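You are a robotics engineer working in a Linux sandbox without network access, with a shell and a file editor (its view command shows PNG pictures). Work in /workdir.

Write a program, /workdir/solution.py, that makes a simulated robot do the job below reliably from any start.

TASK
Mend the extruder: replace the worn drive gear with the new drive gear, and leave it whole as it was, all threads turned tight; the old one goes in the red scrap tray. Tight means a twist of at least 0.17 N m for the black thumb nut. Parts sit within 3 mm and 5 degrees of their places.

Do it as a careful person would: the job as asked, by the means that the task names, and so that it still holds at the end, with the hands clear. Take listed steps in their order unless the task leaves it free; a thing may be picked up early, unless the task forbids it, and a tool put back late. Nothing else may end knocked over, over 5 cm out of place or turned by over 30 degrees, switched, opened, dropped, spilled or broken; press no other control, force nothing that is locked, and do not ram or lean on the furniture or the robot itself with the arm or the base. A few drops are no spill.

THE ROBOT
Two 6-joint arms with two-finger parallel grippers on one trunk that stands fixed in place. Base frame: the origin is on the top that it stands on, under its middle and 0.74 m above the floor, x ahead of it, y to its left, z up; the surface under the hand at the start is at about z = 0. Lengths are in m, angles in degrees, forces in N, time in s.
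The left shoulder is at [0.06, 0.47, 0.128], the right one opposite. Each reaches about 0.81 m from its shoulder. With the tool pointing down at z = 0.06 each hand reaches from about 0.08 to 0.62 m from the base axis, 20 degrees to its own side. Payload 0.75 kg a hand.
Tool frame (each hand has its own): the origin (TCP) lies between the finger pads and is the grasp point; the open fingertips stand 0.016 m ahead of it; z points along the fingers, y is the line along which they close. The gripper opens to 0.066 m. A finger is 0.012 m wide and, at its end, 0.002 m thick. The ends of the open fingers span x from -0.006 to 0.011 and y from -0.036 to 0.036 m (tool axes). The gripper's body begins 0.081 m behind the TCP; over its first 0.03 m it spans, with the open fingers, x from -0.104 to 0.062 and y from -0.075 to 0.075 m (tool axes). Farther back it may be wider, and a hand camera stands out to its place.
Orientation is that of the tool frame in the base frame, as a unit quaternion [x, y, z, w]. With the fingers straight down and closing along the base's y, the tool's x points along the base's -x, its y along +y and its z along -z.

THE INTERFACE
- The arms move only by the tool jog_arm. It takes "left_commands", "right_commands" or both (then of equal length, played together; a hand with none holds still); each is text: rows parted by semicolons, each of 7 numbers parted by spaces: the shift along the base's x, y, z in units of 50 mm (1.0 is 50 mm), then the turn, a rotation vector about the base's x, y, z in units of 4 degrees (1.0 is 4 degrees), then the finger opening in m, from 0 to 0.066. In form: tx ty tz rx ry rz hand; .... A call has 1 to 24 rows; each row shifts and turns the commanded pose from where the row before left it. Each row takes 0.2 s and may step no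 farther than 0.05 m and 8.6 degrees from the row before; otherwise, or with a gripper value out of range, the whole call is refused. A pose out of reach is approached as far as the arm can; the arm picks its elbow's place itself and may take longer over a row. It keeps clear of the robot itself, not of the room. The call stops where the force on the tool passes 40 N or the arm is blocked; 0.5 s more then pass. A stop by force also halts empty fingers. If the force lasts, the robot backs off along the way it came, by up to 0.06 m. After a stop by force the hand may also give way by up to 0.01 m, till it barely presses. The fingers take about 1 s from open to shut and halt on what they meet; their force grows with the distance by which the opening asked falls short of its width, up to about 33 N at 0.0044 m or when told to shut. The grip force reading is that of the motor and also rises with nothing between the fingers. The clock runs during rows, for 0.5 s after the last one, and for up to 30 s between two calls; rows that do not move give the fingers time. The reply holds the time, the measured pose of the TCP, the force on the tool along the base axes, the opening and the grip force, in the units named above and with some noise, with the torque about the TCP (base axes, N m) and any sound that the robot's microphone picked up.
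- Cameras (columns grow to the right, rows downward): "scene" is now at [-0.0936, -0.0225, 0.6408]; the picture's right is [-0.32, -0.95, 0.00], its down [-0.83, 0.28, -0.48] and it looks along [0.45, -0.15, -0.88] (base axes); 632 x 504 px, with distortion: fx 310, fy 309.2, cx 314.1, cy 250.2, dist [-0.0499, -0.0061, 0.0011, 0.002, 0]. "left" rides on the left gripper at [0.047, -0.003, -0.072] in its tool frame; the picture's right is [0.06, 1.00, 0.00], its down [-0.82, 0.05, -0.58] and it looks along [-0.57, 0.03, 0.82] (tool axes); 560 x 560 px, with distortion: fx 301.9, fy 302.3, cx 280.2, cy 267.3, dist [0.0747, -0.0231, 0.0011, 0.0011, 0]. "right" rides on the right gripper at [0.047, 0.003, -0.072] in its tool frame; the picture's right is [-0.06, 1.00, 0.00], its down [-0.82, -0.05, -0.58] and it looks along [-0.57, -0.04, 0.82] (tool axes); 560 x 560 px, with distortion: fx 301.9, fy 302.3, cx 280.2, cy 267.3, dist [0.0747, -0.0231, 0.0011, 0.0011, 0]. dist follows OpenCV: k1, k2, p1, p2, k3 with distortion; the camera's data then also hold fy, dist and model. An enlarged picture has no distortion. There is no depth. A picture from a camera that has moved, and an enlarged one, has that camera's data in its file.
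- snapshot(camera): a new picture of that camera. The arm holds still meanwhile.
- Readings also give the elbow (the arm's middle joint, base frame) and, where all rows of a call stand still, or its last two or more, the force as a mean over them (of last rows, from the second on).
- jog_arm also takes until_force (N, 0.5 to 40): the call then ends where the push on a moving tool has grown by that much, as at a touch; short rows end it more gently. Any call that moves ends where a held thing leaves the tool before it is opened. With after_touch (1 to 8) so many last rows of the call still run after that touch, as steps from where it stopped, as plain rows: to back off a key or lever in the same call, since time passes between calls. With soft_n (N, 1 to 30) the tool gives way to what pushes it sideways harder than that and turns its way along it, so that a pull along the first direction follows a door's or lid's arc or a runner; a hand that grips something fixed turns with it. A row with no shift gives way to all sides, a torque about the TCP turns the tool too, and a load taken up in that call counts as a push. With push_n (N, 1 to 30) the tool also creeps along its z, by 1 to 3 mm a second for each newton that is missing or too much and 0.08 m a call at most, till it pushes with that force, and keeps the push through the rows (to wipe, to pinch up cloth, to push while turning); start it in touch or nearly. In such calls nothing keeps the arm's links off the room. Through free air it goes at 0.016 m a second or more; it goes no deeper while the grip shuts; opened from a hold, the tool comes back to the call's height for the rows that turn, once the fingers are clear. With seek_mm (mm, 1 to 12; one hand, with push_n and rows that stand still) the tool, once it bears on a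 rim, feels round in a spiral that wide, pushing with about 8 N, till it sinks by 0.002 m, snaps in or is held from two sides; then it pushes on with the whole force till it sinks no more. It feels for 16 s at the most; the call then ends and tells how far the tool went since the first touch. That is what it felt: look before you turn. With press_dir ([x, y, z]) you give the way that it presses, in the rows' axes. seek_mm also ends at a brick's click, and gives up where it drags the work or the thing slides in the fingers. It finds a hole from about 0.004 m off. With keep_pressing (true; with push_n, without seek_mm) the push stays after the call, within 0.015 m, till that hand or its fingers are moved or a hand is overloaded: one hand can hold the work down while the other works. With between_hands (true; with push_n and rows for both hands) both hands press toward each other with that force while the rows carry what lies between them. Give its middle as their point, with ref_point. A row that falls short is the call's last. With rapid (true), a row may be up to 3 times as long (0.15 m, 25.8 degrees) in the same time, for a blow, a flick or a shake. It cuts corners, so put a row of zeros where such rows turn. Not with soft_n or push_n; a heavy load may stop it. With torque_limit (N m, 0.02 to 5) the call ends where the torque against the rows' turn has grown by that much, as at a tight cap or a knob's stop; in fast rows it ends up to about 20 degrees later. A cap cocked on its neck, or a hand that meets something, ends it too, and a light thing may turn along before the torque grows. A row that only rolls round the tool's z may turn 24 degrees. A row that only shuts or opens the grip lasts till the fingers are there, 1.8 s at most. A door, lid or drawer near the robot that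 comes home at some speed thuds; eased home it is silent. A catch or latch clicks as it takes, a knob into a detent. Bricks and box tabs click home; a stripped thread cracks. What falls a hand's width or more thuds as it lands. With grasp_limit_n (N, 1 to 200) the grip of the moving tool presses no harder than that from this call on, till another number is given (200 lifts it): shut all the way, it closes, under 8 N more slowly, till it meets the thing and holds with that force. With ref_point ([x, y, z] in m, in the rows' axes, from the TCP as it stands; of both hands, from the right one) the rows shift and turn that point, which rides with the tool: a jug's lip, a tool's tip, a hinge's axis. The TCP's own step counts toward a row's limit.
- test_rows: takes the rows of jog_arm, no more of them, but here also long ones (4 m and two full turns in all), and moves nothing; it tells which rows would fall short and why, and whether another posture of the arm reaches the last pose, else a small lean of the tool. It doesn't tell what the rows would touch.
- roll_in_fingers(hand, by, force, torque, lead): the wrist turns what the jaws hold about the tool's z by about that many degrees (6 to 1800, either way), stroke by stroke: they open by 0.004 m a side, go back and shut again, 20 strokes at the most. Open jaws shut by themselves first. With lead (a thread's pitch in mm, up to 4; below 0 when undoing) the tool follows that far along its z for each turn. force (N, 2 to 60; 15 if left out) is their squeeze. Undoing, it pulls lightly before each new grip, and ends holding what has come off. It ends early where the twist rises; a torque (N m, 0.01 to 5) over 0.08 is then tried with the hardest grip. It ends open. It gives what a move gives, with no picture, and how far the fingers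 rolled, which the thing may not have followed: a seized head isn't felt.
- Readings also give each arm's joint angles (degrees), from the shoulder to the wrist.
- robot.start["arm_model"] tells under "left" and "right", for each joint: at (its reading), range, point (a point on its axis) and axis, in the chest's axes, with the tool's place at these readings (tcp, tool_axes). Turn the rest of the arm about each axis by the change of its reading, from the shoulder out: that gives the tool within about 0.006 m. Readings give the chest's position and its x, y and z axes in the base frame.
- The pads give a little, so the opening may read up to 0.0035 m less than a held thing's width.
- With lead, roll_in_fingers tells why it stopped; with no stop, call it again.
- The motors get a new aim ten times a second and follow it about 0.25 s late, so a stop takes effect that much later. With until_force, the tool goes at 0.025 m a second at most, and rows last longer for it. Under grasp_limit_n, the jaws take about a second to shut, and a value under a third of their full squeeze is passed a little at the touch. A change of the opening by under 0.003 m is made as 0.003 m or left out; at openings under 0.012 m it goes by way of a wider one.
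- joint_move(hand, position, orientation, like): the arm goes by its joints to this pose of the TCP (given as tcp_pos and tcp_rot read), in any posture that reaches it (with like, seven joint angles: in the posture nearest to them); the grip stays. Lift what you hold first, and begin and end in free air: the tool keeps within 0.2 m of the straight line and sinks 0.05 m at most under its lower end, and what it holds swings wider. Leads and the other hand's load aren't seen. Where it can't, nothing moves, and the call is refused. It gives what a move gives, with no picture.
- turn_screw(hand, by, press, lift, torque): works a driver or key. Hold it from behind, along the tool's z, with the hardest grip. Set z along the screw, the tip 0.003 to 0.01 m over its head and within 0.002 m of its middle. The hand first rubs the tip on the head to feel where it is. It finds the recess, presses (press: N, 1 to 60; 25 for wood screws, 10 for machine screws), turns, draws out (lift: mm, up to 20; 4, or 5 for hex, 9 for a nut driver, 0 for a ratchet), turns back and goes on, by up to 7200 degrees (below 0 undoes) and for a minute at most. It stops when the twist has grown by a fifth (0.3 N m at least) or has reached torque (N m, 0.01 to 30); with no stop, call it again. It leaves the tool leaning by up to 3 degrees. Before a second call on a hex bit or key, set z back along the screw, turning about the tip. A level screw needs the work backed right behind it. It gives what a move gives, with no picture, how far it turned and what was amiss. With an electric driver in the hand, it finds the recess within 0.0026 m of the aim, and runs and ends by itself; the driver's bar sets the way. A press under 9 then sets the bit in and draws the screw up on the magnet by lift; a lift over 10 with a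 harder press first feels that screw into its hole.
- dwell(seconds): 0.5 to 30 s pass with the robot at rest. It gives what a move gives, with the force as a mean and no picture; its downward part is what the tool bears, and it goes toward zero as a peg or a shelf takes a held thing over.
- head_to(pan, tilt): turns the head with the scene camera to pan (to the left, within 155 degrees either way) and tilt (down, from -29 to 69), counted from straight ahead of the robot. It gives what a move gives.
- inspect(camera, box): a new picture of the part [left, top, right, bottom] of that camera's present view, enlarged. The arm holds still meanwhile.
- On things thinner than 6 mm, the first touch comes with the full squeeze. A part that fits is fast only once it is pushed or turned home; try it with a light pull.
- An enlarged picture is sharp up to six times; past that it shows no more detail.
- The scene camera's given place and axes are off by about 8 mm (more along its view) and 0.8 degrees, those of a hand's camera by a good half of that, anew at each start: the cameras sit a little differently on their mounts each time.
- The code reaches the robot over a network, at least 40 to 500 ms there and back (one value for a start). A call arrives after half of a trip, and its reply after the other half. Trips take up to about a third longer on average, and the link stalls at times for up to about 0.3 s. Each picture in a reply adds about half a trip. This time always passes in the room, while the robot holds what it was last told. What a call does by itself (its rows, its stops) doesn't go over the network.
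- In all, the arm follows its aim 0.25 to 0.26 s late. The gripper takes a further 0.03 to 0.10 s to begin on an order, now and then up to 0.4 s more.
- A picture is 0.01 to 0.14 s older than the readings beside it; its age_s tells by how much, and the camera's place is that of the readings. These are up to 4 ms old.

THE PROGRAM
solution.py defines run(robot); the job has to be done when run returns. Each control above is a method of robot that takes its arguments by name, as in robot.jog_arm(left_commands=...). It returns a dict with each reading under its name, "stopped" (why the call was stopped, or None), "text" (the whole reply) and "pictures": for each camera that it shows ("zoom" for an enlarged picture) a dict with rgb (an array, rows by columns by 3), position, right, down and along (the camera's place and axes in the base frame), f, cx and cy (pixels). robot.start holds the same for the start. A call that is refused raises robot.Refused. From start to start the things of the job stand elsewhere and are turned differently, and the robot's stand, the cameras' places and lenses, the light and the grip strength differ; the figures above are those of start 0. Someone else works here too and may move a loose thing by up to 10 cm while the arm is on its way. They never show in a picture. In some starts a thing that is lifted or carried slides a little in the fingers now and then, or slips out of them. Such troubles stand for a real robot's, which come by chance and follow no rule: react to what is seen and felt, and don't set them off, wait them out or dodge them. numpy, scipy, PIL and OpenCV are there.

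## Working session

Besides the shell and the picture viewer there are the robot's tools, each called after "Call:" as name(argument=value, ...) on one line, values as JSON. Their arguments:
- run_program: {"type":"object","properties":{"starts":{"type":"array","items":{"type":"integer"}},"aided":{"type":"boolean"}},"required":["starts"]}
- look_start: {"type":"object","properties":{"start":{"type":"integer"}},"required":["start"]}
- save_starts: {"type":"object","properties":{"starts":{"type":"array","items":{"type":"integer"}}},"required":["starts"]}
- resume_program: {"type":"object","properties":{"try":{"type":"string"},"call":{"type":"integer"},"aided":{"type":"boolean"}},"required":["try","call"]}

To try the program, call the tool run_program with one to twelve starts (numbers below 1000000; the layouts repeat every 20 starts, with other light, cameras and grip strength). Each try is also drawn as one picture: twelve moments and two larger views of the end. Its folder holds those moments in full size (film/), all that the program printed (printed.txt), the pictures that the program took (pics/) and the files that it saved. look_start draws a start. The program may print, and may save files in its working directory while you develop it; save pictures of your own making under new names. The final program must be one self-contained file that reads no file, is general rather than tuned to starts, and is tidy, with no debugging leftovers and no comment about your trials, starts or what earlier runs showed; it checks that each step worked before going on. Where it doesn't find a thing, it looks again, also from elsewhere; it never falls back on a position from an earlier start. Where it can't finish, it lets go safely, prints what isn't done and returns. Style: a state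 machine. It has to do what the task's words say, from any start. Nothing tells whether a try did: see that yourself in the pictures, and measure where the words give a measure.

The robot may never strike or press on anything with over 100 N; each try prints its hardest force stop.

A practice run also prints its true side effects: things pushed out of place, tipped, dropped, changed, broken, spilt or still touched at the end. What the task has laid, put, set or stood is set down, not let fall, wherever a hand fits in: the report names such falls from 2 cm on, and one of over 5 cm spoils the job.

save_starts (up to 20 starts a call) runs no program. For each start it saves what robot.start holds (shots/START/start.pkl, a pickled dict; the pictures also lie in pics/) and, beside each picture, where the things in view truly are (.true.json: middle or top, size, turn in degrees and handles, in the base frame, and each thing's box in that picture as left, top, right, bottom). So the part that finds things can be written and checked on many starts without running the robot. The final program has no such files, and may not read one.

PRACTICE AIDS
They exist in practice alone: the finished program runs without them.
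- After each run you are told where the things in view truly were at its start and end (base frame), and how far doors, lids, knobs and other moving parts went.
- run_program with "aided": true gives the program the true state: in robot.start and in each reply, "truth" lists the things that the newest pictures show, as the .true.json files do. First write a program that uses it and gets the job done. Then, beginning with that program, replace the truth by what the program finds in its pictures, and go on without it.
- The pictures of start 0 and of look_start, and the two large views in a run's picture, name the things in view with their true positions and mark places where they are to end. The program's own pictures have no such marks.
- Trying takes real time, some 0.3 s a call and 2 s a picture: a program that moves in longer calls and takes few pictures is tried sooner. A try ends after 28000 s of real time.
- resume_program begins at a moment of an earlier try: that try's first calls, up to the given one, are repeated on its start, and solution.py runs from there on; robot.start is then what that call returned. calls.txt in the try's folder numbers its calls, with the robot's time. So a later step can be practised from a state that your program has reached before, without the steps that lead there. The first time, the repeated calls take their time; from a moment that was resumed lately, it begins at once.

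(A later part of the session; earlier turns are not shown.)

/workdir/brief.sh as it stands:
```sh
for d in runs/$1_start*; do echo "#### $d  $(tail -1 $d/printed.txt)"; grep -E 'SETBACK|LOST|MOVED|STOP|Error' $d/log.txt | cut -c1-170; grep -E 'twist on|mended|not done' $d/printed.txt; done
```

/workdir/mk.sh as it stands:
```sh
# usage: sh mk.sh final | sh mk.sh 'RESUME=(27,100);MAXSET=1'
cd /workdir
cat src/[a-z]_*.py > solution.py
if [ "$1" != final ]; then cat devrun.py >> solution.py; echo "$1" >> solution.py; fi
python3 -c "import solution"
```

```bash
cd /workdir; rm -rf src_v5; cp -r src src_v5; sh mk.sh 'MAXSET=6'
```

```text
(no output)
```

Call:
run_program(starts=[41,42,43,44,45,46,47,48,49,50,51,52], aided=true)

```text
start 41: the program ran to its end; ended at 704 s after 421 calls; force stops 0; side effects: none; picture: runs/051_start41/film.png
truly, at the start (base frame, m): extruder middle [0.238, 0.0, 0.051], turned -96.0 degrees; new drive gear middle [0.234, 0.17, 0.016], turned -86.0 degrees; extruder cover middle [0.238, 0.0, 0.084], turned -96.0 degrees; black thumb nut middle [0.236, -0.024, 0.096], turned -96.0 degrees; scrap top [0.24, -0.185, 0.004], turned -105.0 degrees; extruder leaflet middle [0.476, -0.073, 0.133], turned -90.0 degrees; red scrap tray middle [0.24, -0.185, 0.013], turned -105.0 degrees; blue parts tray middle [0.234, 0.17, 0.006], turned -86.0 degrees; teal refill coil middle [0.45, 0.42, 0.018], turned -172.0 degrees
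truly, at the end (base frame, m): extruder middle [0.238, -0.002, 0.051], turned -96.0 degrees; new drive gear middle [0.238, -0.002, 0.068], turned -46.0 degrees; extruder cover middle [0.238, -0.001, 0.084], turned -96.0 degrees; black thumb nut middle [0.235, -0.025, 0.096], turned -72.0 degrees; worn drive gear middle [0.241, -0.18, 0.014], turned -106.0 degrees; scrap top [0.24, -0.184, 0.004], turned -105.0 degrees; red scrap tray middle [0.24, -0.184, 0.013], turned -105.0 degrees; teal refill coil middle [0.45, 0.42, 0.018], turned -172.0 degrees; blue parts tray middle [0.235, 0.169, 0.006], turned -86.0 degrees; extruder leaflet middle [0.476, -0.073, 0.133], turned -90.0 degrees
0 survey
5 unscrew
104 park
114 take_off
136 park
146 take_off
163 scrap
178 pick_up
203 fit
250 pick_up
260 fit
289 pick_up
297 fit
318 tighten
  twist on the nut: 0.40 N m
416 check
the extruder is mended
calls 421 pics 81 cpu 36

start 42: the program ran to its end; ended at 757 s after 424 calls; force stops 0; side effects: none; picture: runs/051_start42/film.png
truly, at the start (base frame, m): extruder middle [0.366, -0.007, 0.051], turned -63.0 degrees; new drive gear middle [0.348, 0.145, 0.016], turned -88.0 degrees; extruder cover middle [0.366, -0.007, 0.084], turned -63.0 degrees; black thumb nut middle [0.377, -0.028, 0.096], turned -63.0 degrees; worn drive gear middle [0.366, -0.007, 0.068], turned -63.0 degrees; scrap top [0.319, -0.178, 0.004], turned -84.0 degrees; red scrap tray middle [0.319, -0.178, 0.013], turned -84.0 degrees; blue parts tray middle [0.348, 0.145, 0.006], turned -88.0 degrees; extruder leaflet middle [0.581, -0.024, 0.133], turned -93.0 degrees; teal refill coil middle [0.55, 0.42, 0.018], turned -172.0 degrees
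truly, at the end (base frame, m): extruder middle [0.365, -0.01, 0.051], turned -65.0 degrees; new drive gear middle [0.365, -0.01, 0.068], turned -50.0 degrees; extruder cover middle [0.365, -0.009, 0.084], turned -66.0 degrees; black thumb nut middle [0.375, -0.031, 0.096], turned 179.0 degrees; worn drive gear middle [0.319, -0.178, 0.014], turned -104.0 degrees; scrap top [0.319, -0.178, 0.004], turned -84.0 degrees; red scrap tray middle [0.319, -0.178, 0.013], turned -84.0 degrees; blue parts tray middle [0.349, 0.146, 0.006], turned -88.0 degrees; teal refill coil middle [0.55, 0.42, 0.018], turned -172.0 degrees; extruder leaflet middle [0.581, -0.024, 0.133], turned -93.0 degrees
0 survey
10 unscrew
103 park
113 take_off
130 park
140 take_off
157 scrap
172 pick_up
193 fit
219 pick_up
  the right arm was stopped: stopped in row 6 (right hand): the held thing left the tool; the commanded pose is now the measured one
227 regroup
  the cover is missing
228 survey
235 search
240 pick_up
248 fit
  the right arm was stopped: stopped in row 6 (right hand): the held thing left the tool; the commanded pose is now the measured one
249 regroup
  the cover is missing
250 survey
257 search
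262 pick_up
264 pick_up
273 fit
295 pick_up
305 fit
327 tighten
  twist on the nut: 0.41 N m
418 check
the extruder is mended
calls 424 pics 100 cpu 52

start 43: the program ran to its end; ended at 733 s after 399 calls; force stops 0; side effects: none; picture: runs/051_start43/film.png
truly, at the start (base frame, m): extruder middle [0.206, 0.026, 0.051], turned -148.0 degrees; new drive gear middle [0.25, 0.196, 0.016], turned -100.0 degrees; extruder cover middle [0.206, 0.026, 0.084], turned -148.0 degrees; black thumb nut middle [0.186, 0.014, 0.096], turned -148.0 degrees; scrap top [0.224, -0.176, 0.004], turned -67.0 degrees; extruder leaflet middle [0.458, -0.099, 0.133], turned -88.0 degrees; blue parts tray middle [0.25, 0.196, 0.006], turned -100.0 degrees; red scrap tray middle [0.224, -0.176, 0.013], turned -67.0 degrees; teal refill coil middle [0.45, 0.42, 0.018], turned -172.0 degrees
truly, at the end (base frame, m): extruder middle [0.202, 0.029, 0.051], turned -153.0 degrees; new drive gear middle [0.203, 0.029, 0.068], turned -112.0 degrees; extruder cover middle [0.203, 0.029, 0.084], turned -153.0 degrees; black thumb nut middle [0.181, 0.018, 0.096], turned -165.0 degrees; worn drive gear middle [0.223, -0.175, 0.014], turned -153.0 degrees; scrap top [0.224, -0.176, 0.004], turned -67.0 degrees; blue parts tray middle [0.25, 0.196, 0.006], turned -100.0 degrees; red scrap tray middle [0.224, -0.176, 0.013], turned -67.0 degrees; teal refill coil middle [0.45, 0.42, 0.018], turned -172.0 degrees; extruder leaflet middle [0.458, -0.099, 0.133], turned -88.0 degrees
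0 survey
5 unscrew
112 park
123 take_off
140 park
150 take_off
177 scrap
192 pick_up
202 fit
228 pick_up
236 fit
264 pick_up
278 fit
299 tighten
  twist on the nut: 0.39 N m
394 check
the extruder is mended
calls 399 pics 79 cpu 47

start 44: the program ran to its end; ended at 862 s after 435 calls; force stops 0; side effects: none; picture: runs/051_start44/film.png
truly, at the start (base frame, m): extruder middle [0.289, 0.04, 0.051], turned -96.0 degrees; new drive gear middle [0.231, 0.191, 0.016], turned -104.0 degrees; extruder cover middle [0.289, 0.04, 0.084], turned -96.0 degrees; black thumb nut middle [0.287, 0.016, 0.096], turned -96.0 degrees; scrap top [0.221, -0.168, 0.004], turned -84.0 degrees; extruder leaflet middle [0.483, -0.015, 0.133], turned -83.0 degrees; blue parts tray middle [0.231, 0.191, 0.006], turned -104.0 degrees; red scrap tray middle [0.221, -0.168, 0.013], turned -84.0 degrees; teal refill coil middle [0.45, 0.42, 0.018], turned -172.0 degrees
truly, at the end (base frame, m): extruder middle [0.287, 0.042, 0.051], turned -99.0 degrees; extruder cover middle [0.287, 0.042, 0.084], turned -99.0 degrees; black thumb nut middle [0.283, 0.018, 0.096], turned -120.0 degrees; worn drive gear middle [0.222, -0.17, 0.014], turned -107.0 degrees; scrap top [0.221, -0.168, 0.004], turned -84.0 degrees; blue parts tray middle [0.231, 0.191, 0.006], turned -104.0 degrees; teal refill coil middle [0.45, 0.42, 0.018], turned -172.0 degrees; red scrap tray middle [0.221, -0.168, 0.013], turned -84.0 degrees; extruder leaflet middle [0.483, -0.015, 0.133], turned -83.0 degrees
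0 survey
6 unscrew
105 park
116 take_off
135 park
145 take_off
175 scrap
191 pick_up
202 fit
246 pick_up
254 fit
291 pick_up
301 fit
333 tighten
  twist on the nut: 0.41 N m
429 check
the extruder is mended
calls 435 pics 83 cpu 65

start 45: the program ran to its end; ended at 699 s after 408 calls; force stops 0; side effects: none; picture: runs/051_start45/film.png
truly, at the start (base frame, m): extruder middle [0.281, 0.001, 0.051], turned -47.0 degrees; new drive gear middle [0.273, 0.191, 0.016], turned -110.0 degrees; extruder cover middle [0.281, 0.001, 0.084], turned -47.0 degrees; black thumb nut middle [0.298, -0.016, 0.096], turned -47.0 degrees; scrap top [0.289, -0.216, 0.004], turned -88.0 degrees; red scrap tray middle [0.289, -0.216, 0.013], turned -88.0 degrees; blue parts tray middle [0.273, 0.191, 0.006], turned -110.0 degrees; extruder leaflet middle [0.539, -0.108, 0.133], turned -94.0 degrees; teal refill coil middle [0.5, 0.37, 0.018], turned -172.0 degrees
truly, at the end (base frame, m): extruder middle [0.281, -0.006, 0.051], turned -51.0 degrees; new drive gear middle [0.281, -0.006, 0.068], turned 38.0 degrees; extruder cover middle [0.281, -0.006, 0.084], turned -50.0 degrees; black thumb nut middle [0.296, -0.025, 0.096], turned 14.0 degrees; worn drive gear middle [0.29, -0.216, 0.014], turned -102.0 degrees; scrap top [0.289, -0.216, 0.004], turned -88.0 degrees; red scrap tray middle [0.289, -0.216, 0.013], turned -88.0 degrees; blue parts tray middle [0.273, 0.19, 0.006], turned -110.0 degrees; teal refill coil middle [0.5, 0.37, 0.018], turned -172.0 degrees; extruder leaflet middle [0.539, -0.108, 0.133], turned -94.0 degrees
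0 survey
9 unscrew
104 park
114 take_off
134 park
144 take_off
164 scrap
179 pick_up
201 fit
241 pick_up
250 fit
276 pick_up
285 fit
306 tighten
  twist on the nut: 0.42 N m
403 check
the extruder is mended
calls 408 pics 86 cpu 52

start 46: the program ran to its end; ended at 660 s after 405 calls; force stops 0; side effects: none; picture: runs/051_start46/film.png
truly, at the start (base frame, m): extruder middle [0.259, 0.061, 0.051], turned -62.0 degrees; new drive gear middle [0.302, 0.235, 0.016], turned -59.0 degrees; extruder cover middle [0.259, 0.061, 0.084], turned -62.0 degrees; black thumb nut middle [0.271, 0.04, 0.096], turned -62.0 degrees; scrap top [0.276, -0.123, 0.004], turned -111.0 degrees; extruder leaflet middle [0.513, 0.001, 0.133], turned -90.0 degrees; red scrap tray middle [0.276, -0.123, 0.013], turned -111.0 degrees; blue parts tray middle [0.302, 0.235, 0.006], turned -59.0 degrees; teal refill coil middle [0.5, 0.47, 0.018], turned -172.0 degrees
truly, at the end (base frame, m): extruder middle [0.259, 0.061, 0.051], turned -62.0 degrees; new drive gear middle [0.259, 0.061, 0.068], turned -6.0 degrees; extruder cover middle [0.259, 0.062, 0.084], turned -62.0 degrees; black thumb nut middle [0.271, 0.04, 0.096], turned -7.0 degrees; worn drive gear middle [0.276, -0.123, 0.014], turned -76.0 degrees; scrap top [0.276, -0.123, 0.004], turned -111.0 degrees; blue parts tray middle [0.302, 0.235, 0.006], turned -59.0 degrees; red scrap tray middle [0.276, -0.123, 0.013], turned -111.0 degrees; teal refill coil middle [0.5, 0.47, 0.018], turned -172.0 degrees; extruder leaflet middle [0.513, 0.001, 0.133], turned -90.0 degrees
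0 survey
6 unscrew
105 park
115 take_off
134 park
145 take_off
174 scrap
189 pick_up
199 fit
248 pick_up
261 fit
288 pick_up
296 fit
317 tighten
  twist on the nut: 0.38 N m
400 check
the extruder is mended
calls 405 pics 82 cpu 37

start 47: the program ran to its end; ended at 712 s after 375 calls; force stops 0; side effects: none; picture: runs/051_start47/film.png
truly, at the start (base frame, m): extruder middle [0.286, -0.042, 0.051], turned -124.0 degrees; new drive gear middle [0.299, 0.194, 0.016], turned -74.0 degrees; extruder cover middle [0.286, -0.042, 0.084], turned -124.0 degrees; black thumb nut middle [0.273, -0.062, 0.096], turned -124.0 degrees; scrap top [0.275, -0.232, 0.004], turned -100.0 degrees; blue parts tray middle [0.299, 0.194, 0.006], turned -74.0 degrees; extruder leaflet middle [0.527, -0.075, 0.133], turned -86.0 degrees; red scrap tray middle [0.275, -0.232, 0.013], turned -100.0 degrees; teal refill coil middle [0.5, 0.37, 0.018], turned -172.0 degrees
truly, at the end (base frame, m): extruder middle [0.285, -0.043, 0.051], turned -123.0 degrees; new drive gear middle [0.285, -0.044, 0.068], turned -54.0 degrees; extruder cover middle [0.285, -0.043, 0.084], turned -123.0 degrees; black thumb nut middle [0.271, -0.064, 0.096], turned -146.0 degrees; worn drive gear middle [0.275, -0.231, 0.014], turned -135.0 degrees; scrap top [0.275, -0.232, 0.004], turned -100.0 degrees; red scrap tray middle [0.275, -0.232, 0.013], turned -100.0 degrees; blue parts tray middle [0.3, 0.193, 0.006], turned -74.0 degrees; teal refill coil middle [0.5, 0.37, 0.018], turned -172.0 degrees; extruder leaflet middle [0.527, -0.075, 0.133], turned -86.0 degrees
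0 survey
7 unscrew
101 park
112 take_off
129 park
139 take_off
158 scrap
174 pick_up
195 fit
222 pick_up
230 fit
257 pick_up
265 fit
281 tighten
  twist on the nut: 0.38 N m
370 check
the extruder is mended
calls 375 pics 81 cpu 34

start 48: the program ran to its end; ended at 712 s after 383 calls; force stops 0; side effects: none; picture: runs/051_start48/film.png
truly, at the start (base frame, m): extruder middle [0.309, -0.068, 0.051], turned -118.0 degrees; new drive gear middle [0.282, 0.184, 0.016], turned -81.0 degrees; extruder cover middle [0.309, -0.068, 0.084], turned -118.0 degrees; black thumb nut middle [0.298, -0.089, 0.096], turned -118.0 degrees; scrap top [0.294, -0.224, 0.004], turned -95.0 degrees; blue parts tray middle [0.282, 0.184, 0.006], turned -81.0 degrees; red scrap tray middle [0.294, -0.224, 0.013], turned -95.0 degrees; extruder leaflet middle [0.531, -0.121, 0.133], turned -91.0 degrees; teal refill coil middle [0.5, 0.37, 0.018], turned -172.0 degrees
truly, at the end (base frame, m): extruder middle [0.308, -0.07, 0.051], turned -119.0 degrees; new drive gear middle [0.308, -0.07, 0.068], turned -33.0 degrees; extruder cover middle [0.308, -0.07, 0.084], turned -119.0 degrees; black thumb nut middle [0.297, -0.091, 0.096], turned 108.0 degrees; worn drive gear middle [0.294, -0.223, 0.014], turned -136.0 degrees; scrap top [0.294, -0.224, 0.004], turned -95.0 degrees; red scrap tray middle [0.294, -0.224, 0.013], turned -95.0 degrees; blue parts tray middle [0.282, 0.184, 0.006], turned -81.0 degrees; teal refill coil middle [0.5, 0.37, 0.018], turned -172.0 degrees; extruder leaflet middle [0.531, -0.121, 0.133], turned -91.0 degrees
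0 survey
9 unscrew
98 park
108 take_off
124 park
134 take_off
153 scrap
168 pick_up
181 pick_up
190 fit
218 pick_up
226 fit
251 pick_up
262 fit
282 tighten
  twist on the nut: 0.43 N m
378 check
the extruder is mended
calls 383 pics 84 cpu 46

start 49: the program ran to its end; ended at 1101 s after 780 calls; force stops 0; side effects: none; picture: runs/051_start49/film.png
truly, at the start (base frame, m): extruder middle [0.144, 0.003, 0.051], turned -136.0 degrees; new drive gear middle [0.223, 0.225, 0.016], turned -112.0 degrees; extruder cover middle [0.144, 0.003, 0.084], turned -136.0 degrees; black thumb nut middle [0.127, -0.013, 0.096], turned -136.0 degrees; scrap top [0.229, -0.192, 0.004], turned -90.0 degrees; extruder leaflet middle [0.482, 0.056, 0.133], turned -93.0 degrees; red scrap tray middle [0.229, -0.192, 0.013], turned -90.0 degrees; blue parts tray middle [0.223, 0.225, 0.006], turned -112.0 degrees; teal refill coil middle [0.45, 0.42, 0.018], turned -172.0 degrees
truly, at the end (base frame, m): extruder middle [0.14, -0.004, 0.051], turned -133.0 degrees; extruder cover middle [0.14, -0.003, 0.084], turned -133.0 degrees; black thumb nut middle [0.124, -0.021, 0.096], turned -140.0 degrees; worn drive gear middle [0.246, -0.178, 0.014], turned 135.0 degrees; scrap top [0.229, -0.192, 0.004], turned -90.0 degrees; blue parts tray middle [0.223, 0.225, 0.006], turned -112.0 degrees; red scrap tray middle [0.229, -0.192, 0.013], turned -90.0 degrees; teal refill coil middle [0.45, 0.42, 0.018], turned -172.0 degrees; extruder leaflet middle [0.482, 0.056, 0.133], turned -93.0 degrees
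0 survey
5 unscrew
288 park
298 take_off
314 park
323 take_off
344 scrap
357 pick_up
379 fit
465 pick_up
478 fit
506 pick_up
516 fit
539 tighten
  twist on the nut: 0.39 N m
774 check
the extruder is mended
calls 780 pics 129 cpu 54

start 50: the program ran to its end; ended at 712 s after 405 calls; force stops 0; side effects: none; picture: runs/051_start50/film.png
truly, at the start (base frame, m): extruder middle [0.266, -0.017, 0.051], turned -138.0 degrees; new drive gear middle [0.288, 0.181, 0.016], turned -89.0 degrees; extruder cover middle [0.266, -0.017, 0.084], turned -138.0 degrees; black thumb nut middle [0.248, -0.033, 0.096], turned -138.0 degrees; scrap top [0.279, -0.228, 0.004], turned -59.0 degrees; blue parts tray middle [0.288, 0.181, 0.006], turned -89.0 degrees; red scrap tray middle [0.279, -0.228, 0.013], turned -59.0 degrees; extruder leaflet middle [0.525, -0.133, 0.133], turned -84.0 degrees; teal refill coil middle [0.5, 0.37, 0.018], turned -172.0 degrees
truly, at the end (base frame, m): extruder middle [0.264, -0.021, 0.051], turned -136.0 degrees; new drive gear middle [0.264, -0.021, 0.068], turned -30.0 degrees; extruder cover middle [0.264, -0.021, 0.084], turned -136.0 degrees; black thumb nut middle [0.247, -0.038, 0.096], turned -169.0 degrees; worn drive gear middle [0.294, -0.21, 0.014], turned 143.0 degrees; scrap top [0.279, -0.228, 0.004], turned -59.0 degrees; red scrap tray middle [0.279, -0.228, 0.013], turned -59.0 degrees; blue parts tray middle [0.289, 0.181, 0.006], turned -89.0 degrees; teal refill coil middle [0.5, 0.37, 0.018], turned -172.0 degrees; extruder leaflet middle [0.525, -0.133, 0.133], turned -84.0 degrees
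0 survey
8 unscrew
102 park
114 take_off
129 park
139 take_off
157 scrap
171 pick_up
192 fit
218 pick_up
228 fit
266 pick_up
279 fit
302 tighten
  twist on the nut: 0.42 N m
400 check
the extruder is mended
calls 405 pics 83 cpu 45

start 51: the program ran to its end; ended at 724 s after 388 calls; force stops 0; side effects: none; picture: runs/051_start51/film.png
truly, at the start (base frame, m): extruder middle [0.289, 0.093, 0.051], turned -81.0 degrees; new drive gear middle [0.255, 0.25, 0.016], turned -96.0 degrees; extruder cover middle [0.289, 0.093, 0.084], turned -81.0 degrees; black thumb nut middle [0.293, 0.07, 0.096], turned -81.0 degrees; scrap top [0.219, -0.136, 0.004], turned -96.0 degrees; extruder leaflet middle [0.487, 0.078, 0.133], turned -85.0 degrees; red scrap tray middle [0.219, -0.136, 0.013], turned -96.0 degrees; blue parts tray middle [0.255, 0.25, 0.006], turned -96.0 degrees; teal refill coil middle [0.45, 0.47, 0.018], turned -172.0 degrees
truly, at the end (base frame, m): extruder middle [0.286, 0.095, 0.051], turned -84.0 degrees; new drive gear middle [0.286, 0.095, 0.068], turned 126.0 degrees; extruder cover middle [0.286, 0.095, 0.084], turned -85.0 degrees; black thumb nut middle [0.289, 0.071, 0.096], turned -89.0 degrees; worn drive gear middle [0.218, -0.133, 0.014], turned -150.0 degrees; scrap top [0.219, -0.136, 0.004], turned -96.0 degrees; blue parts tray middle [0.255, 0.249, 0.006], turned -96.0 degrees; teal refill coil middle [0.45, 0.47, 0.018], turned -172.0 degrees; red scrap tray middle [0.219, -0.136, 0.013], turned -96.0 degrees; extruder leaflet middle [0.487, 0.078, 0.133], turned -85.0 degrees
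0 survey
7 unscrew
110 park
120 take_off
137 park
147 take_off
178 scrap
192 pick_up
204 fit
233 pick_up
241 fit
266 pick_up
275 fit
293 tighten
  twist on the nut: 0.41 N m
383 check
the extruder is mended
calls 388 pics 81 cpu 69

start 52: the program ran to its end; ended at 820 s after 463 calls; force stops 0; side effects: none; picture: runs/051_start52/film.png
truly, at the start (base frame, m): extruder middle [0.168, 0.061, 0.051], turned -131.0 degrees; new drive gear middle [0.229, 0.224, 0.016], turned -88.0 degrees; extruder cover middle [0.168, 0.061, 0.084], turned -131.0 degrees; black thumb nut middle [0.152, 0.043, 0.096], turned -131.0 degrees; scrap top [0.222, -0.182, 0.004], turned -126.0 degrees; extruder leaflet middle [0.457, 0.062, 0.133], turned -77.0 degrees; blue parts tray middle [0.229, 0.224, 0.006], turned -88.0 degrees; red scrap tray middle [0.222, -0.182, 0.013], turned -126.0 degrees; teal refill coil middle [0.45, 0.42, 0.018], turned -172.0 degrees
truly, at the end (base frame, m): extruder middle [0.164, 0.064, 0.051], turned -136.0 degrees; extruder cover middle [0.164, 0.065, 0.084], turned -136.0 degrees; black thumb nut middle [0.147, 0.048, 0.096], turned 92.0 degrees; worn drive gear middle [0.222, -0.183, 0.014], turned -152.0 degrees; scrap top [0.222, -0.182, 0.004], turned -126.0 degrees; blue parts tray middle [0.229, 0.224, 0.006], turned -88.0 degrees; red scrap tray middle [0.222, -0.182, 0.013], turned -126.0 degrees; teal refill coil middle [0.45, 0.42, 0.018], turned -172.0 degrees; extruder leaflet middle [0.457, 0.062, 0.133], turned -77.0 degrees
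0 survey
6 unscrew
141 park
151 take_off
168 park
179 take_off
206 scrap
221 pick_up
234 fit
263 pick_up
271 fit
298 pick_up
307 fit
330 tighten
  twist on the nut: 0.42 N m
458 check
the extruder is mended
calls 463 pics 88 cpu 43
```

```bash
cd /workdir; sh brief.sh 051 | grep -v 'torque grew' | grep -v -E 'mended|twist'; for s in 41 44 45 46 49; do echo == $s; awk '/== fit new gear/,/== pick_up/' runs/051_start$s/log.txt | grep -E 'push|settle|ENGAGED|lowered|held|locate' | cut -c1-150 | head -60; done
```

```text
#### runs/051_start41  calls 421 pics 81 cpu 36
#### runs/051_start42  calls 424 pics 100 cpu 52
 227   414 STOP stopped in row 6 (right hand): the held thing left the tool; the commanded pose is now the measured one
 227   414 SETBACK the right arm was stopped: stopped in row 6 (right hand): the held thing left the tool; the commanded pose is now the measured one
 228   416 LOST cover [ 198.44 -179.87   23.34  -59.88    0.54] ([0.196, -0.174, 0.005], -59.0, 0)
 249   454 STOP stopped in row 6 (right hand): the held thing left the tool; the commanded pose is now the measured one
 249   454 SETBACK the right arm was stopped: stopped in row 6 (right hand): the held thing left the tool; the commanded pose is now the measured one
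 250   456 LOST cover [ 197.11 -185.31   94.79  -60.93    1.22] ([0.204, -0.199, 0.005], -64.0, 0)
#### runs/051_start43  calls 399 pics 79 cpu 47
#### runs/051_start44  calls 435 pics 83 cpu 65
#### runs/051_start45  calls 408 pics 86 cpu 52
#### runs/051_start46  calls 405 pics 82 cpu 37
#### runs/051_start47  calls 375 pics 81 cpu 34
#### runs/051_start48  calls 383 pics 84 cpu 46
#### runs/051_start49  calls 780 pics 129 cpu 54
#### runs/051_start50  calls 405 pics 83 cpu 45
#### runs/051_start51  calls 388 pics 81 cpu 69
#### runs/051_start52  calls 463 pics 88 cpu 43
== 41
 206   343  held True [-6.62  0.29 29.54] [ 0.47 -0.   -0.88] w 20.60
 207   343  locate 0.80 [-0.44 -0.95 -0.55 -0.13 -0.1  -0.15]
 209   346  locate 0.85 [-0.77  0.55  0.53  0.06  0.12  0.06]
 209   346  held True [-6.27  0.35 29.69] [ 0.46 -0.01 -0.89] w 20.60
 214   353    settle [-0.52 -0.36  0.06]
 215   355    push [-0.89  1.09 -1.89] F [ 3.  -3.9  9.7] tw -0.19 w 20.60 off [ 1.04 -1.23 28.4  -0.24 -0.24  0.  ]
 216   357    push [-0.8   0.96 -3.95] F [  6.5 -11.1   5. ] tw -0.15 w 20.60 off [ 0.91 -1.08 28.38 -0.24 -0.22  0.  ]
 217   359    push [-1.18  2.42 -3.68] F [ 4.9 -7.1  3.1] tw -0.08 w 20.60 off [ 1.38 -2.8  28.13 -0.71 -0.32  0.  ]
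 218   361    push [-1.44  3.1  -4.37] F [  7.9 -11.9   4.1] tw 0.04 w 20.60 off [ 1.74 -3.55 28.58 -0.84 -0.47  0.  ]
 219   361  held True [-6.65  0.33 29.61] [ 0.47 -0.01 -0.88] w 20.60
 222   366    settle [0.05 0.32 0.19]
 223   368    push [-0.37  0.8  -2.87] F [ 4.7 -9.6  3.1] tw -0.16 w 20.60 off [ 0.42 -0.81 29.37 -0.08 -0.19  0.  ]
 224   370    push [-0.31  0.89 -3.21] F [ 5.  -9.   3.5] tw -0.17 w 20.60 off [ 0.37 -0.9  28.58 -0.1  -0.23  0.  ]
 225   372    push [-1.07  1.85 -3.44] F [ 5.6 -8.6  3.5] tw -0.04 w 20.60 off [ 1.22 -2.12 28.09 -0.58 -0.33  0.  ]
 226   374    push [-0.79  2.04 -3.79] F [  9.7 -14.8   7.4] tw -0.17 w 20.60 off [ 0.96 -2.49 27.98 -0.92 -0.33  0.  ]
 227   374  held True [-6.77  0.32 29.58] [ 0.48 -0.01 -0.88] w 20.60
 233   382    settle [ 0.62 -0.22 -0.13]
 234   385    push [ 0.9  -1.3  -1.69] F [-8.2 13.3  4.7] tw 0.12 w 20.60 off [-0.69  1.57 28.2   0.09  0.25 -0.  ]
 235   386    push [ 0.78 -1.06 -4.03] F [-4.3  8.9  6.1] tw -0.03 w 20.60 off [-0.62  1.31 28.24  0.05  0.31 -0.  ]
 236   389    push [ 0.5   0.26 -0.08] F [-5.8 12.1 -0.7] tw 0.08 w 20.60 off [-0.3   0.01 24.32  0.1   0.26 -0.  ]
 237   389  held True [-6.88  0.53 29.46] [ 0.49 -0.02 -0.87] w 20.60
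 237   389  ENGAGED new gear [-0.44  0.23 24.37  0.72  0.68 -0.  ]
 238   391    push [-0.21  0.26 -2.16] F [ 4.  -6.8  4.3] tw -0.22 w 20.60 off [-0.21 -0.   21.51  0.25  0.31 -0.  ]
 239   393    push [-0.11  0.13 -1.94] F [ 2.8 -3.5 -0.9] tw -0.03 w 20.60 off [-0.09 -0.01 18.45  0.05  0.05 -0.  ]
 240   395    push [ 0.1   0.04 -0.05] F [ 4.9 -8.4  0.1] tw -0.18 w 20.60 off [-0.08 -0.09 13.52 -0.28 -0.36  0.  ]
 241   397    push [-0.06 -0.19 -1.66] F [-2.5  1.6 -2.9] tw 0.12 w 20.60 off [-0.16  0.34 10.17  0.09  0.06 -0.  ]
 242   398    push [ 0.04  0.23 -1.44] F [ 6.  -8.2  3.3] tw -0.22 w 20.60 off [-0.01 -0.28  6.63 -0.3  -0.43  0.  ]
 243   400    push [ 0.19 -0.14 -0.78] F [ 0.2 -1.1 -1.6] tw 0.03 w 20.60 off [-0.42  0.31  2.4   0.12  0.05 -0.  ]
 244   402    push [ 0.35  0.33 -1.77] F [ 4.3 -9.3  2.3] tw -0.19 w 20.60 off [-0.33 -0.45 -0.69 -0.42 -0.36  0.  ]
 244   402  lowered new gear [-0.33 -0.45 -0.69 -0.42 -0.36  0.  ]
 250   416  locate 0.74 [1.51 0.19 0.54 0.26 0.06 0.11]
== 44
 205   423  held True [-2.11  0.51 23.69] [ 0.4  -0.02 -0.92] w 20.20
 206   423  locate 0.79 [ 2.44  3.9   0.19  0.21  0.35 -0.09]
 208   427  locate 0.82 [ 0.12  0.62 -0.38 -0.01 -0.3   0.15]
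 208   427  held True [-2.06  0.44 23.54] [ 0.4  -0.02 -0.92] w 20.20
 213   435    settle [-0.16 -0.55 -0.85]
 214   438    push [-0.24  1.16 -1.38] F [ 6.7 -9.9  4. ] tw -0.12 w 20.20 off [ 0.5  -1.41 27.97 -0.63 -0.62  0.  ]
 215   440    push [-0.56  1.51 -3.86] F [-7.2 11.9  1.1] tw 0.10 w 20.20 off [ 0.82 -1.75 27.92 -0.63 -0.62  0.  ]
 216   442    push [-0.17  1.56 -3.89] F [-1.   3.5  5.1] tw -0.06 w 20.20 off [ 0.32 -1.79 27.9  -0.59 -0.3   0.  ]
 217   445    push [-0.05  1.64 -3.93] F [-1.2  3.8  6.8] tw -0.08 w 20.20 off [ 0.21 -1.9  27.92 -0.68 -0.36  0.  ]
 218   445  held True [-2.1   0.51 23.63] [ 0.4  -0.02 -0.92] w 20.20
 224   455    settle [-0.16  0.37 -0.16]
 225   457    push [ 0.2  -0.03 -2.15] F [-2.6  3.9  3.7] tw -0.11 w 20.20 off [-0.21  0.02 28.68 -0.15 -0.2   0.  ]
 226   459    push [ 0.05 -0.62 -1.54] F [-3.4  3.3  1.6] tw 0.10 w 20.20 off [-0.1   0.67 26.21  0.03 -0.06 -0.  ]
 227   461    push [ 0.22 -0.22 -0.95] F [ 5.6 -8.3  2.1] tw -0.08 w 20.20 off [-0.16  0.08 23.23 -0.48 -0.31  0.  ]
 228   461  held True [-1.78  0.42 23.72] [ 0.38 -0.02 -0.92] w 20.20
 228   461  ENGAGED new gear [-0.04 -0.24 23.28 -1.39 -0.69  0.01]
 229   464    push [ 0.34 -0.57 -4.22] F [-4.7  7.7 -3.4] tw 0.08 w 20.20 off [-0.22  0.29 22.56 -0.42 -0.32  0.  ]
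 230   466    push [ 0.03 -0.3  -1.14] F [-5.4  8.4  0.6] tw 0.01 w 20.20 off [-0.18  0.01 18.72 -0.15 -0.11  0.  ]
 231   468    push [ 0.2  -0.55 -3.99] F [-5.6  8.1 -3.7] tw 0.13 w 20.20 off [-0.2   0.35 17.74 -0.2  -0.1   0.  ]
 232   470    push [ 0.02 -0.61 -3.35] F [-4.   7.1 -4.3] tw 0.06 w 20.20 off [ 0.06  0.41 16.12 -0.22 -0.26  0.  ]
 233   473    push [ 0.5  -0.34 -3.42] F [-3.2  3.2 -2.7] tw 0.08 w 20.20 off [-0.47  0.2  14.55 -0.05 -0.16  0.  ]
 234   475    push [-0.28 -0.26 -3.38] F [ 2.3 -2.   3.8] tw -0.11 w 20.20 off [ 0.36  0.11 12.94 -0.06 -0.27  0.  ]
 235   478    push [ 0.24 -0.16 -3.19] F [ 3.4 -5.9  2.5] tw -0.07 w 20.20 off [-0.2  -0.03 11.15 -0.17 -0.18  0.  ]
 236   480    push [ 0.2  -0.53 -2.91] F [-4.6  7.7 -4.7] tw 0.10 w 20.20 off [-0.19  0.4   9.06 -0.03 -0.11  0.  ]
 237   482    push [-0.05 -0.21 -3.78] F [-2.   1.1  0.2] tw 0.00 w 20.20 off [ 0.07 -0.01  7.88 -0.24 -0.2   0.  ]
 238   484    push [-0.16 -0.2  -3.08] F [ 1.9 -3.4  2. ] tw -0.09 w 20.20 off [ 0.2   0.    5.99 -0.18 -0.21  0.  ]
 239   487    push [ 0.21 -0.6  -2.98] F [-3.6  5.6 -3.7] tw 0.09 w 20.20 off [-0.19  0.46  3.98 -0.06 -0.12  0.  ]
 240   489    push [ 0.11 -0.34 -2.76] F [ 2.4 -3.8  1.9] tw -0.07 w 20.20 off [-0.1   0.21  1.74 -0.02 -0.07  0.  ]
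 241   491    push [-0.08 -0.41 -3.41] F [-0.7  0.9  0.6] tw 0.00 w 20.20 off [ 0.08  0.18  0.95 -0.29 -0.06  0.  ]
 241   491  lowered new gear [ 0.08  0.18  0.95 -0.29 -0.06  0.  ]
 246   503  locate 0.76 [ 0.13  0.43 -0.13  0.4  -0.07 -0.14]
== 45
 205   349  held True [-2.48  0.39 24.39] [ 0.46 -0.01 -0.89] w 20.10
 206   349  locate 0.86 [ 1.03  0.73 -0.35  0.2  -0.56  0.12]
 208   352  locate 0.81 [-0.35 -0.62  0.8  -0.1   0.19 -0.01]
 208   352  held True [-2.48  0.31 24.33] [ 0.47 -0.01 -0.89] w 20.10
 212   358    settle [ 0.01 -0.03 -1.85]
 213   360    push [ 0.3   0.73 -3.74] F [ 0.9 -2.9  1.8] tw 0.11 w 20.10 off [-0.35 -0.78 30.23 -0.17  0.17 -0.  ]
 214   362    push [-0.08  1.24 -1.45] F [  2.4 -10.5   3.3] tw 0.16 w 20.10 off [ 0.12 -1.52 27.76 -0.58 -0.17 -0.  ]
 215   364    push [ 0.    1.51 -4.02] F [-4.  12.7  1.7] tw 0.01 w 20.10 off [ 0.02 -1.7  27.82 -0.42 -0.08 -0.  ]
 216   367    push [-0.47  2.62 -4.1 ] F [  3.1 -13.6   5.5] tw 0.15 w 20.10 off [ 0.54 -2.93 28.03 -0.73 -0.24 -0.01]
 217   367  held True [-2.47  0.39 24.29] [ 0.47 -0.01 -0.89] w 20.10
 219   370    settle [-0.06  0.29 -0.57]
 220   372    push [ 0.64  0.23 -2.44] F [ 2.2 -8.9  3. ] tw 0.19 w 20.10 off [-0.76 -0.34 28.96 -0.35  0.1  -0.  ]
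 221   374    push [ 0.49 -0.11 -1.88] F [-2.5  7.9  2.1] tw 0.02 w 20.10 off [-0.57  0.08 26.85 -0.06 -0.04 -0.  ]
 222   376    push [ 0.23 -0.31 -0.73] F [  2.8 -10.6   1.6] tw 0.14 w 20.10 off [-0.32  0.19 23.62 -0.36  0.05 -0.  ]
 223   376  held True [-2.85  0.48 23.99] [ 0.49 -0.01 -0.87] w 20.10
 223   376  ENGAGED new gear [-0.76  0.39 23.69  0.19  1.35  0.  ]
 224   378    push [-0.08  0.3  -2.19] F [-0.2 -3.5  0.1] tw 0.12 w 20.10 off [-0.36 -0.21 20.89 -0.25  0.14 -0.  ]
 225   380    push [ 0.11  0.16 -2.26] F [ 2.5 -7.5  1.2] tw 0.12 w 20.10 off [-0.45  0.05 18.16 -0.06 -0.05 -0.  ]
 226   382    push [ 0.3   0.15 -1.78] F [ 0.2 -4.   0.3] tw 0.20 w 20.10 off [-0.68 -0.19 15.   -0.51 -0.05 -0.  ]
 227   384    push [-0.06 -0.1  -1.63] F [-0.9  1.9 -0.9] tw -0.05 w 20.10 off [-0.33  0.25 11.64 -0.13  0.02 -0.  ]
 228   386    push [-0.18  0.13 -3.27] F [-0.6 -0.4 -0.4] tw 0.06 w 20.10 off [-0.21 -0.    9.92 -0.19  0.05 -0.  ]
 229   388    push [-0.1   0.03 -4.12] F [ 0.  -2.1  0.9] tw 0.13 w 20.10 off [-0.32  0.07  9.05 -0.32  0.15 -0.  ]
 230   390    push [ 0.03 -0.12 -3.82] F [ 0.5 -2.9  0.7] tw 0.18 w 20.10 off [-0.47  0.24  7.86 -0.22  0.17 -0.  ]
 231   392    push [-0.25 -0.05 -3.72] F [-1.1  7.8 -4. ] tw -0.13 w 20.10 off [-0.17  0.17  6.59 -0.25  0.13 -0.  ]
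 232   394    push [-0.27  0.12 -2.41] F [ 1.1  1.  -1.4] tw -0.06 w 20.10 off [-0.21  0.04  3.98 -0.17  0.29 -0.  ]
 233   396    push [ 0.01  0.34 -2.29] F [ 0.3 -4.1  0.2] tw 0.15 w 20.10 off [-0.49 -0.15  1.24 -0.02  0.27  0.  ]
 234   398    push [-0.24  0.31 -1.39] F [ 1.2 -9.   1.7] tw 0.23 w 20.10 off [-0.14 -0.28 -1.06 -0.34 -0.08 -0.  ]
 234   398  lowered new gear [-0.14 -0.28 -1.06 -0.34 -0.08 -0.  ]
 241   418  locate 0.72 [ 5.91 -8.24  0.01 -0.45  0.22 -1.93]
== 46
 202   334  held True [-3.89  0.13 25.36] [ 0.46  0.01 -0.89] w 20.20
 203   334  locate 0.85 [-2.13 -0.29 -0.83 -0.46  0.08 -1.63]
 205   338  locate 0.82 [ 0.57  0.63  0.29  0.19 -0.27  0.04]
 205   338  held True [-3.77 -0.14 25.56] [ 0.45  0.02 -0.89] w 20.20
 210   344    settle [-0.6  -0.53 -0.92]
 211   346    push [-1.09  1.16 -1.56] F [ 0.6 -1.6  7.1] tw -0.11 w 20.20 off [ 1.24 -1.27 28.1  -0.24 -0.33  0.  ]
 212   348    push [-2.47  1.8  -4.02] F [ 8.1 -9.6  6. ] tw -0.16 w 20.20 off [ 2.83 -2.06 28.23 -0.64 -0.67  0.  ]
 213   351    push [-2.16  2.22 -3.94] F [  8.3 -10.2   2.5] tw -0.06 w 20.20 off [ 2.48 -2.6  28.31 -0.9  -0.61 -0.  ]
 214   354    push [-1.59  1.96 -3.84] F [-3.3  4.6  5.2] tw -0.11 w 20.20 off [ 1.82 -2.29 28.28 -0.78 -0.48 -0.  ]
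 215   354  held True [-4.05  0.13 25.44] [ 0.47  0.01 -0.88] w 20.20
 221   362    settle [ 0.13  0.91 -0.29]
 222   364    push [-0.58  0.97 -1.59] F [ 6.2 -8.5  4.9] tw -0.18 w 20.20 off [ 0.87 -1.24 28.22 -0.75 -0.7  -0.  ]
 223   365    push [-0.63  0.99 -3.9 ] F [-6.4 10.2  2.4] tw 0.13 w 20.20 off [ 0.82 -1.24 28.23 -0.67 -0.57 -0.  ]
 224   368    push [-0.52  1.78 -3.91] F [-2.8  4.6  7.4] tw -0.16 w 20.20 off [ 0.58 -2.02 28.24 -0.69 -0.2  -0.  ]
 225   370    push [-0.59  0.97 -3.87] F [-6.   9.9  2.2] tw 0.14 w 20.20 off [ 0.69 -1.12 28.19 -0.47 -0.38 -0.  ]
 226   370  held True [-3.97  0.11 25.45] [ 0.46  0.01 -0.89] w 20.20
 231   377    settle [-0.06  0.16 -0.27]
 232   379    push [ 0.07  0.14 -0.86] F [-1.3  1.8  4.1] tw -0.01 w 20.20 off [ 0.29  0.11 27.36  0.04 -0.13  0.  ]
 233   380    push [ 0.24  0.22 -0.33] F [ 4.9 -7.   2.4] tw -0.14 w 20.20 off [ 0.2  -0.11 23.73 -0.3  -0.23 -0.  ]
 234   380  held True [-3.99  0.26 25.45] [ 0.46 -0.   -0.89] w 20.20
 234   380  ENGAGED new gear [ 0.04 -0.12 23.73 -0.3   0.21 -0.  ]
 235   383    push [ 0.02  0.03 -2.24] F [ 1.4 -0.1 -1.7] tw 0.03 w 20.20 off [-0.01 -0.09 20.97  0.01 -0.    0.  ]
 236   385    push [ 0.26 -0.2  -2.9 ] F [ 3.2 -3.8 -1. ] tw -0.06 w 20.20 off [-0.14  0.17 18.86  0.07 -0.19  0.  ]
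 237   387    push [ 0.19  0.   -1.93] F [ 4.3 -6.9  2.1] tw -0.14 w 20.20 off [-0.18 -0.11 15.8  -0.12 -0.   -0.  ]
 238   389    push [ 0.19 -0.07 -1.48] F [ 2.9 -4.5  1.6] tw -0.14 w 20.20 off [-0.19  0.02 12.29  0.02 -0.01  0.  ]
 239   391    push [ 0.07  0.07 -1.  ] F [2.  0.3 1.9] tw -0.05 w 20.20 off [-0.09 -0.02  8.24  0.28  0.11  0.  ]
 240   393    push [ 0.11 -0.1  -1.96] F [ 5.1 -4.4  3.3] tw -0.12 w 20.20 off [ 0.1  -0.09  5.26 -0.31 -0.34  0.  ]
 241   395    push [ 0.28 -0.53 -1.86] F [-2.4  5.5 -4.2] tw 0.07 w 20.20 off [-0.19  0.56  2.1   0.18 -0.06  0.  ]
 242   397    push [ 0.01 -0.1  -2.36] F [ 0.6 -0.7  3.3] tw -0.14 w 20.20 off [ 0.06  0.12 -0.17  0.2  -0.14  0.  ]
 242   397  lowered new gear [ 0.06  0.12 -0.17  0.2  -0.14  0.  ]
 248   409  locate 0.80 [-0.19 -0.48 -0.    0.1   0.27 -0.21]
== 49
 382   533  held True [-3.35  0.26 23.58] [ 0.46 -0.01 -0.89] w 20.20
 383   533  locate 0.81 [-1.07 -0.96  0.6  -0.48  0.17 -0.01]
 385   536  locate 0.84 [-0.11  0.4   0.34  0.09  0.15 -0.15]
 385   536  held True [-3.31  0.3  23.45] [ 0.46 -0.01 -0.89] w 20.20
 388   540    settle [ 0.17  0.27 -0.35]
 389   542    push [-0.27  1.6  -2.22] F [-0.6  0.2  8.5] tw -0.13 w 20.20 off [ 0.28 -1.74 28.74 -0.32  0.02  0.  ]
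 390   544    push [-0.4   2.03 -4.04] F [  6.  -11.8   9.2] tw -0.20 w 20.20 off [ 0.41 -2.28 28.83 -0.53  0.06  0.  ]
 391   546    push [-0.42  2.14 -3.92] F [ 4.9 -8.2  6.4] tw -0.24 w 20.20 off [ 0.41 -2.37 28.81 -0.52  0.09  0.  ]
 392   548    push [-0.26  2.44 -3.97] F [ 4.  -5.2  5.6] tw -0.15 w 20.20 off [ 0.24 -2.72 28.84 -0.65  0.09  0.  ]
 393   548  held True [-3.41  0.3  23.68] [ 0.46 -0.01 -0.89] w 20.20
 397   553    settle [ 0.24 -0.03  0.47]
 398   555    push [-0.75  1.   -3.18] F [ 3.  -6.7  3. ] tw -0.14 w 20.20 off [ 0.51 -0.93 29.67 -0.1  -0.1   0.  ]
 399   556    push [-1.13  1.42 -3.51] F [ 3.1 -5.6  2.8] tw -0.13 w 20.20 off [ 0.94 -1.4  29.18 -0.19 -0.18  0.  ]
 400   558    push [-1.07  1.62 -3.33] F [ 2.7 -4.3  4.9] tw -0.17 w 20.20 off [ 0.88 -1.6  28.5  -0.27 -0.24  0.  ]
 401   560    push [-1.3   2.62 -4.13] F [ 1.2 -1.3  3.1] tw 0.13 w 20.20 off [ 1.17 -2.82 28.65 -0.63 -0.28  0.01]
 402   560  held True [-3.39  0.31 23.69] [ 0.46 -0.01 -0.89] w 20.20
 408   568    settle [-0.44  0.76  0.08]
 409   570    push [-1.16  0.77 -3.04] F [ 1.8 -7.3  4.8] tw -0.17 w 20.20 off [ 1.18 -1.09 29.52 -0.1  -0.27  0.  ]
 410   571    push [-0.75  0.55 -3.2 ] F [ 3.4 -6.8  5. ] tw -0.19 w 20.20 off [ 0.75 -0.89 28.71 -0.13 -0.21  0.  ]
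 411   573    push [-0.7   1.33 -3.81] F [ 6.9 -9.4  9.7] tw -0.17 w 20.20 off [ 0.7  -1.78 28.53 -0.34 -0.16  0.  ]
 412   575    push [-0.51  1.76 -3.95] F [ 5.9 -9.8  7.1] tw -0.23 w 20.20 off [ 0.53 -2.32 28.5  -0.62 -0.22  0.01]
 413   578    push [ 0.32  0.75 -4.09] F [-3.8 14.3  2.2] tw 0.20 w 20.20 off [-0.43 -1.11 28.62 -0.12  0.12 -0.  ]
 414   578  held True [-3.34  0.26 23.6 ] [ 0.46 -0.01 -0.89] w 20.20
 416   580    settle [-0.19 -0.2  -0.44]
 417   582    push [-0.79  1.59 -3.76] F [ 2.7 -6.2  4.1] tw -0.18 w 20.20 off [ 1.14 -1.49 30.24 -0.25 -0.33  0.  ]
 418   584    push [-0.59  1.37 -3.47] F [ 3.2 -6.   2.7] tw -0.08 w 20.20 off [ 0.93 -1.23 29.69 -0.2  -0.32  0.  ]
 419   586    push [-0.59  1.18 -3.74] F [ 0.5 -0.4  1.7] tw -0.15 w 20.20 off [ 0.93 -1.04 29.4  -0.16 -0.31  0.  ]
 420   586  held True [-3.38  0.28 23.59] [ 0.46 -0.01 -0.89] w 20.20
 423   590  locate 0.81 [ 0.19  0.29 -0.09  0.06  0.01  0.05]
 423   590  held True [-4.39  0.34 22.83] [ 0.52 -0.01 -0.85] w 20.20
 428   597    settle [ 0.15 -0.51  0.51]
 429   598    push [ 0.08  0.67 -2.53] F [  5.8 -10.8   4.2] tw -0.21 w 20.20 off [-0.47  0.32 29.04 -0.49 -0.27  0.  ]
 430   600    push [ 0.23  0.4  -3.88] F [-2.1  5.1  3.9] tw 0.05 w 20.20 off [-0.69  0.64 28.94 -0.27 -0.02  0.  ]
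 431   603    push [ 0.18  0.35 -3.96] F [0.6 0.8 4.4] tw -0.04 w 20.20 off [-0.7   0.71 28.94 -0.38  0.01  0.  ]
 432   605    push [ 0.45 -0.2  -4.  ] F [-0.7  5.4  4.5] tw -0.03 w 20.20 off [-0.91  1.19 28.97 -0.47 -0.08  0.  ]
 433   605  held True [-3.37  0.29 23.68] [ 0.46 -0.01 -0.89] w 20.20
 438   612    settle [ 0.03  0.29 -0.41]
 439   614    push [ 0.41 -0.56 -1.93] F [-0.4  1.5  4.7] tw 0.00 w 20.20 off [-1.1  -0.52 28.43 -0.1  -0.09  0.  ]
 440   616    push [ 0.43 -0.63 -4.01] F [-1.2  4.2  6.3] tw -0.01 w 20.20 off [-1.13 -0.43 28.44 -0.06 -0.05  0.  ]
 441   619    push [-0.61 -0.4  -4.19] F [-3.7 10.   0.9] tw 0.12 w 20.20 off [-0.07 -0.74 28.64 -0.29 -0.13  0.  ]
 442   621    push [-0.57 -1.06 -2.13] F [-1.4  9.5  2.3] tw 0.06 w 20.20 off [-0.14  0.12 26.74  0.23 -0.05 -0.  ]
 443   624    push [-0.76 -0.95 -2.47] F [0.6 4.5 4.5] tw -0.27 w 20.20 off [ 0.04 -0.03 25.2   0.05 -0.09  0.  ]
 444   624  held True [-4.2   0.41 23.14] [ 0.5  -0.01 -0.86] w 20.20
 444   624  ENGAGED new gear [ 0.77  0.64 25.29  1.97 -2.27  0.  ]
 445   626    push [-0.1  -0.14 -0.94] F [ 4.4 -9.2  1.4] tw -0.18 w 20.20 off [ 0.55  0.47 21.21  0.05 -0.17  0.  ]
 446   628    push [-0.07 -0.16 -2.49] F [-3.3  8.1 -2.4] tw 0.17 w 20.20 off [ 0.5   0.53 18.67  0.07 -0.16  0.  ]
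 447   631    push [-0.13 -0.12 -3.21] F [1.7 0.  2. ] tw -0.21 w 20.20 off [ 0.56  0.51 16.84  0.1  -0.2   0.  ]
 448   633    push [ 0.09 -0.38 -2.95] F [ 2.7 -2.1  2.5] tw -0.18 w 20.20 off [ 0.35  0.72 14.78 -0.   -0.16  0.  ]
 449   635    push [ 0.27 -0.44 -4.45] F [ 0.7 -4.2  2.4] tw -0.19 w 20.20 off [ 0.16  0.69 14.23 -0.29 -0.2   0.  ]
 450   637    push [ 0.11 -0.51 -5.01] F [ 1.  -3.  -4.2] tw 0.17 w 20.20 off [ 0.23  0.76 14.25 -0.31 -0.09  0.  ]
 451   637  held True [-3.73  0.86 23.59] [ 0.48 -0.04 -0.88] w 20.20
 452   639    push [-0.08 -0.09 -0.89] F [ 1.7 -1.4 -0.5] tw -0.09 w 20.20 off [-0.2   0.31 10.18  0.22  0.38 -0.  ]
 453   641    push [ 0.57 -0.19 -2.82] F [ 3.2 -6.3  4.2] tw -0.21 w 20.20 off [-0.24  0.55  8.    0.08  0.14 -0.  ]
 454   642    push [ 0.71 -0.2  -2.15] F [ 4.9 -7.1  4.8] tw -0.23 w 20.20 off [-0.27  0.39  5.16 -0.17 -0.04  0.  ]
 455   645    push [ 0.64 -0.17 -4.8 ] F [ 2.4 -5.7  4.1] tw -0.19 w 20.20 off [-0.28  0.41  4.98 -0.2   0.05  0.  ]
 456   647    push [ 0.74 -0.02 -4.97] F [-6.6 10.7 -1.9] tw 0.17 w 20.20 off [-0.23  0.38  4.99 -0.24  0.1   0.  ]
 457   647  held True [-4.21  1.74 23.3 ] [ 0.5  -0.08 -0.86] w 20.20
 458   649    push [ 0.82 -0.2  -4.94] F [ 3.5 -7.7 -0.6] tw -0.22 w 20.20 off [-0.54  0.71  4.94  0.25  0.25 -0.  ]
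 459   651    push [ 1.02 -0.18 -4.75] F [ 5.2 -3.6  6.4] tw -0.27 w 20.30 off [-0.68  0.61  4.75 -0.31  0.34 -0.  ]
 459   651  lowered new gear [-0.68  0.61  4.75 -0.31  0.34 -0.  ]
```

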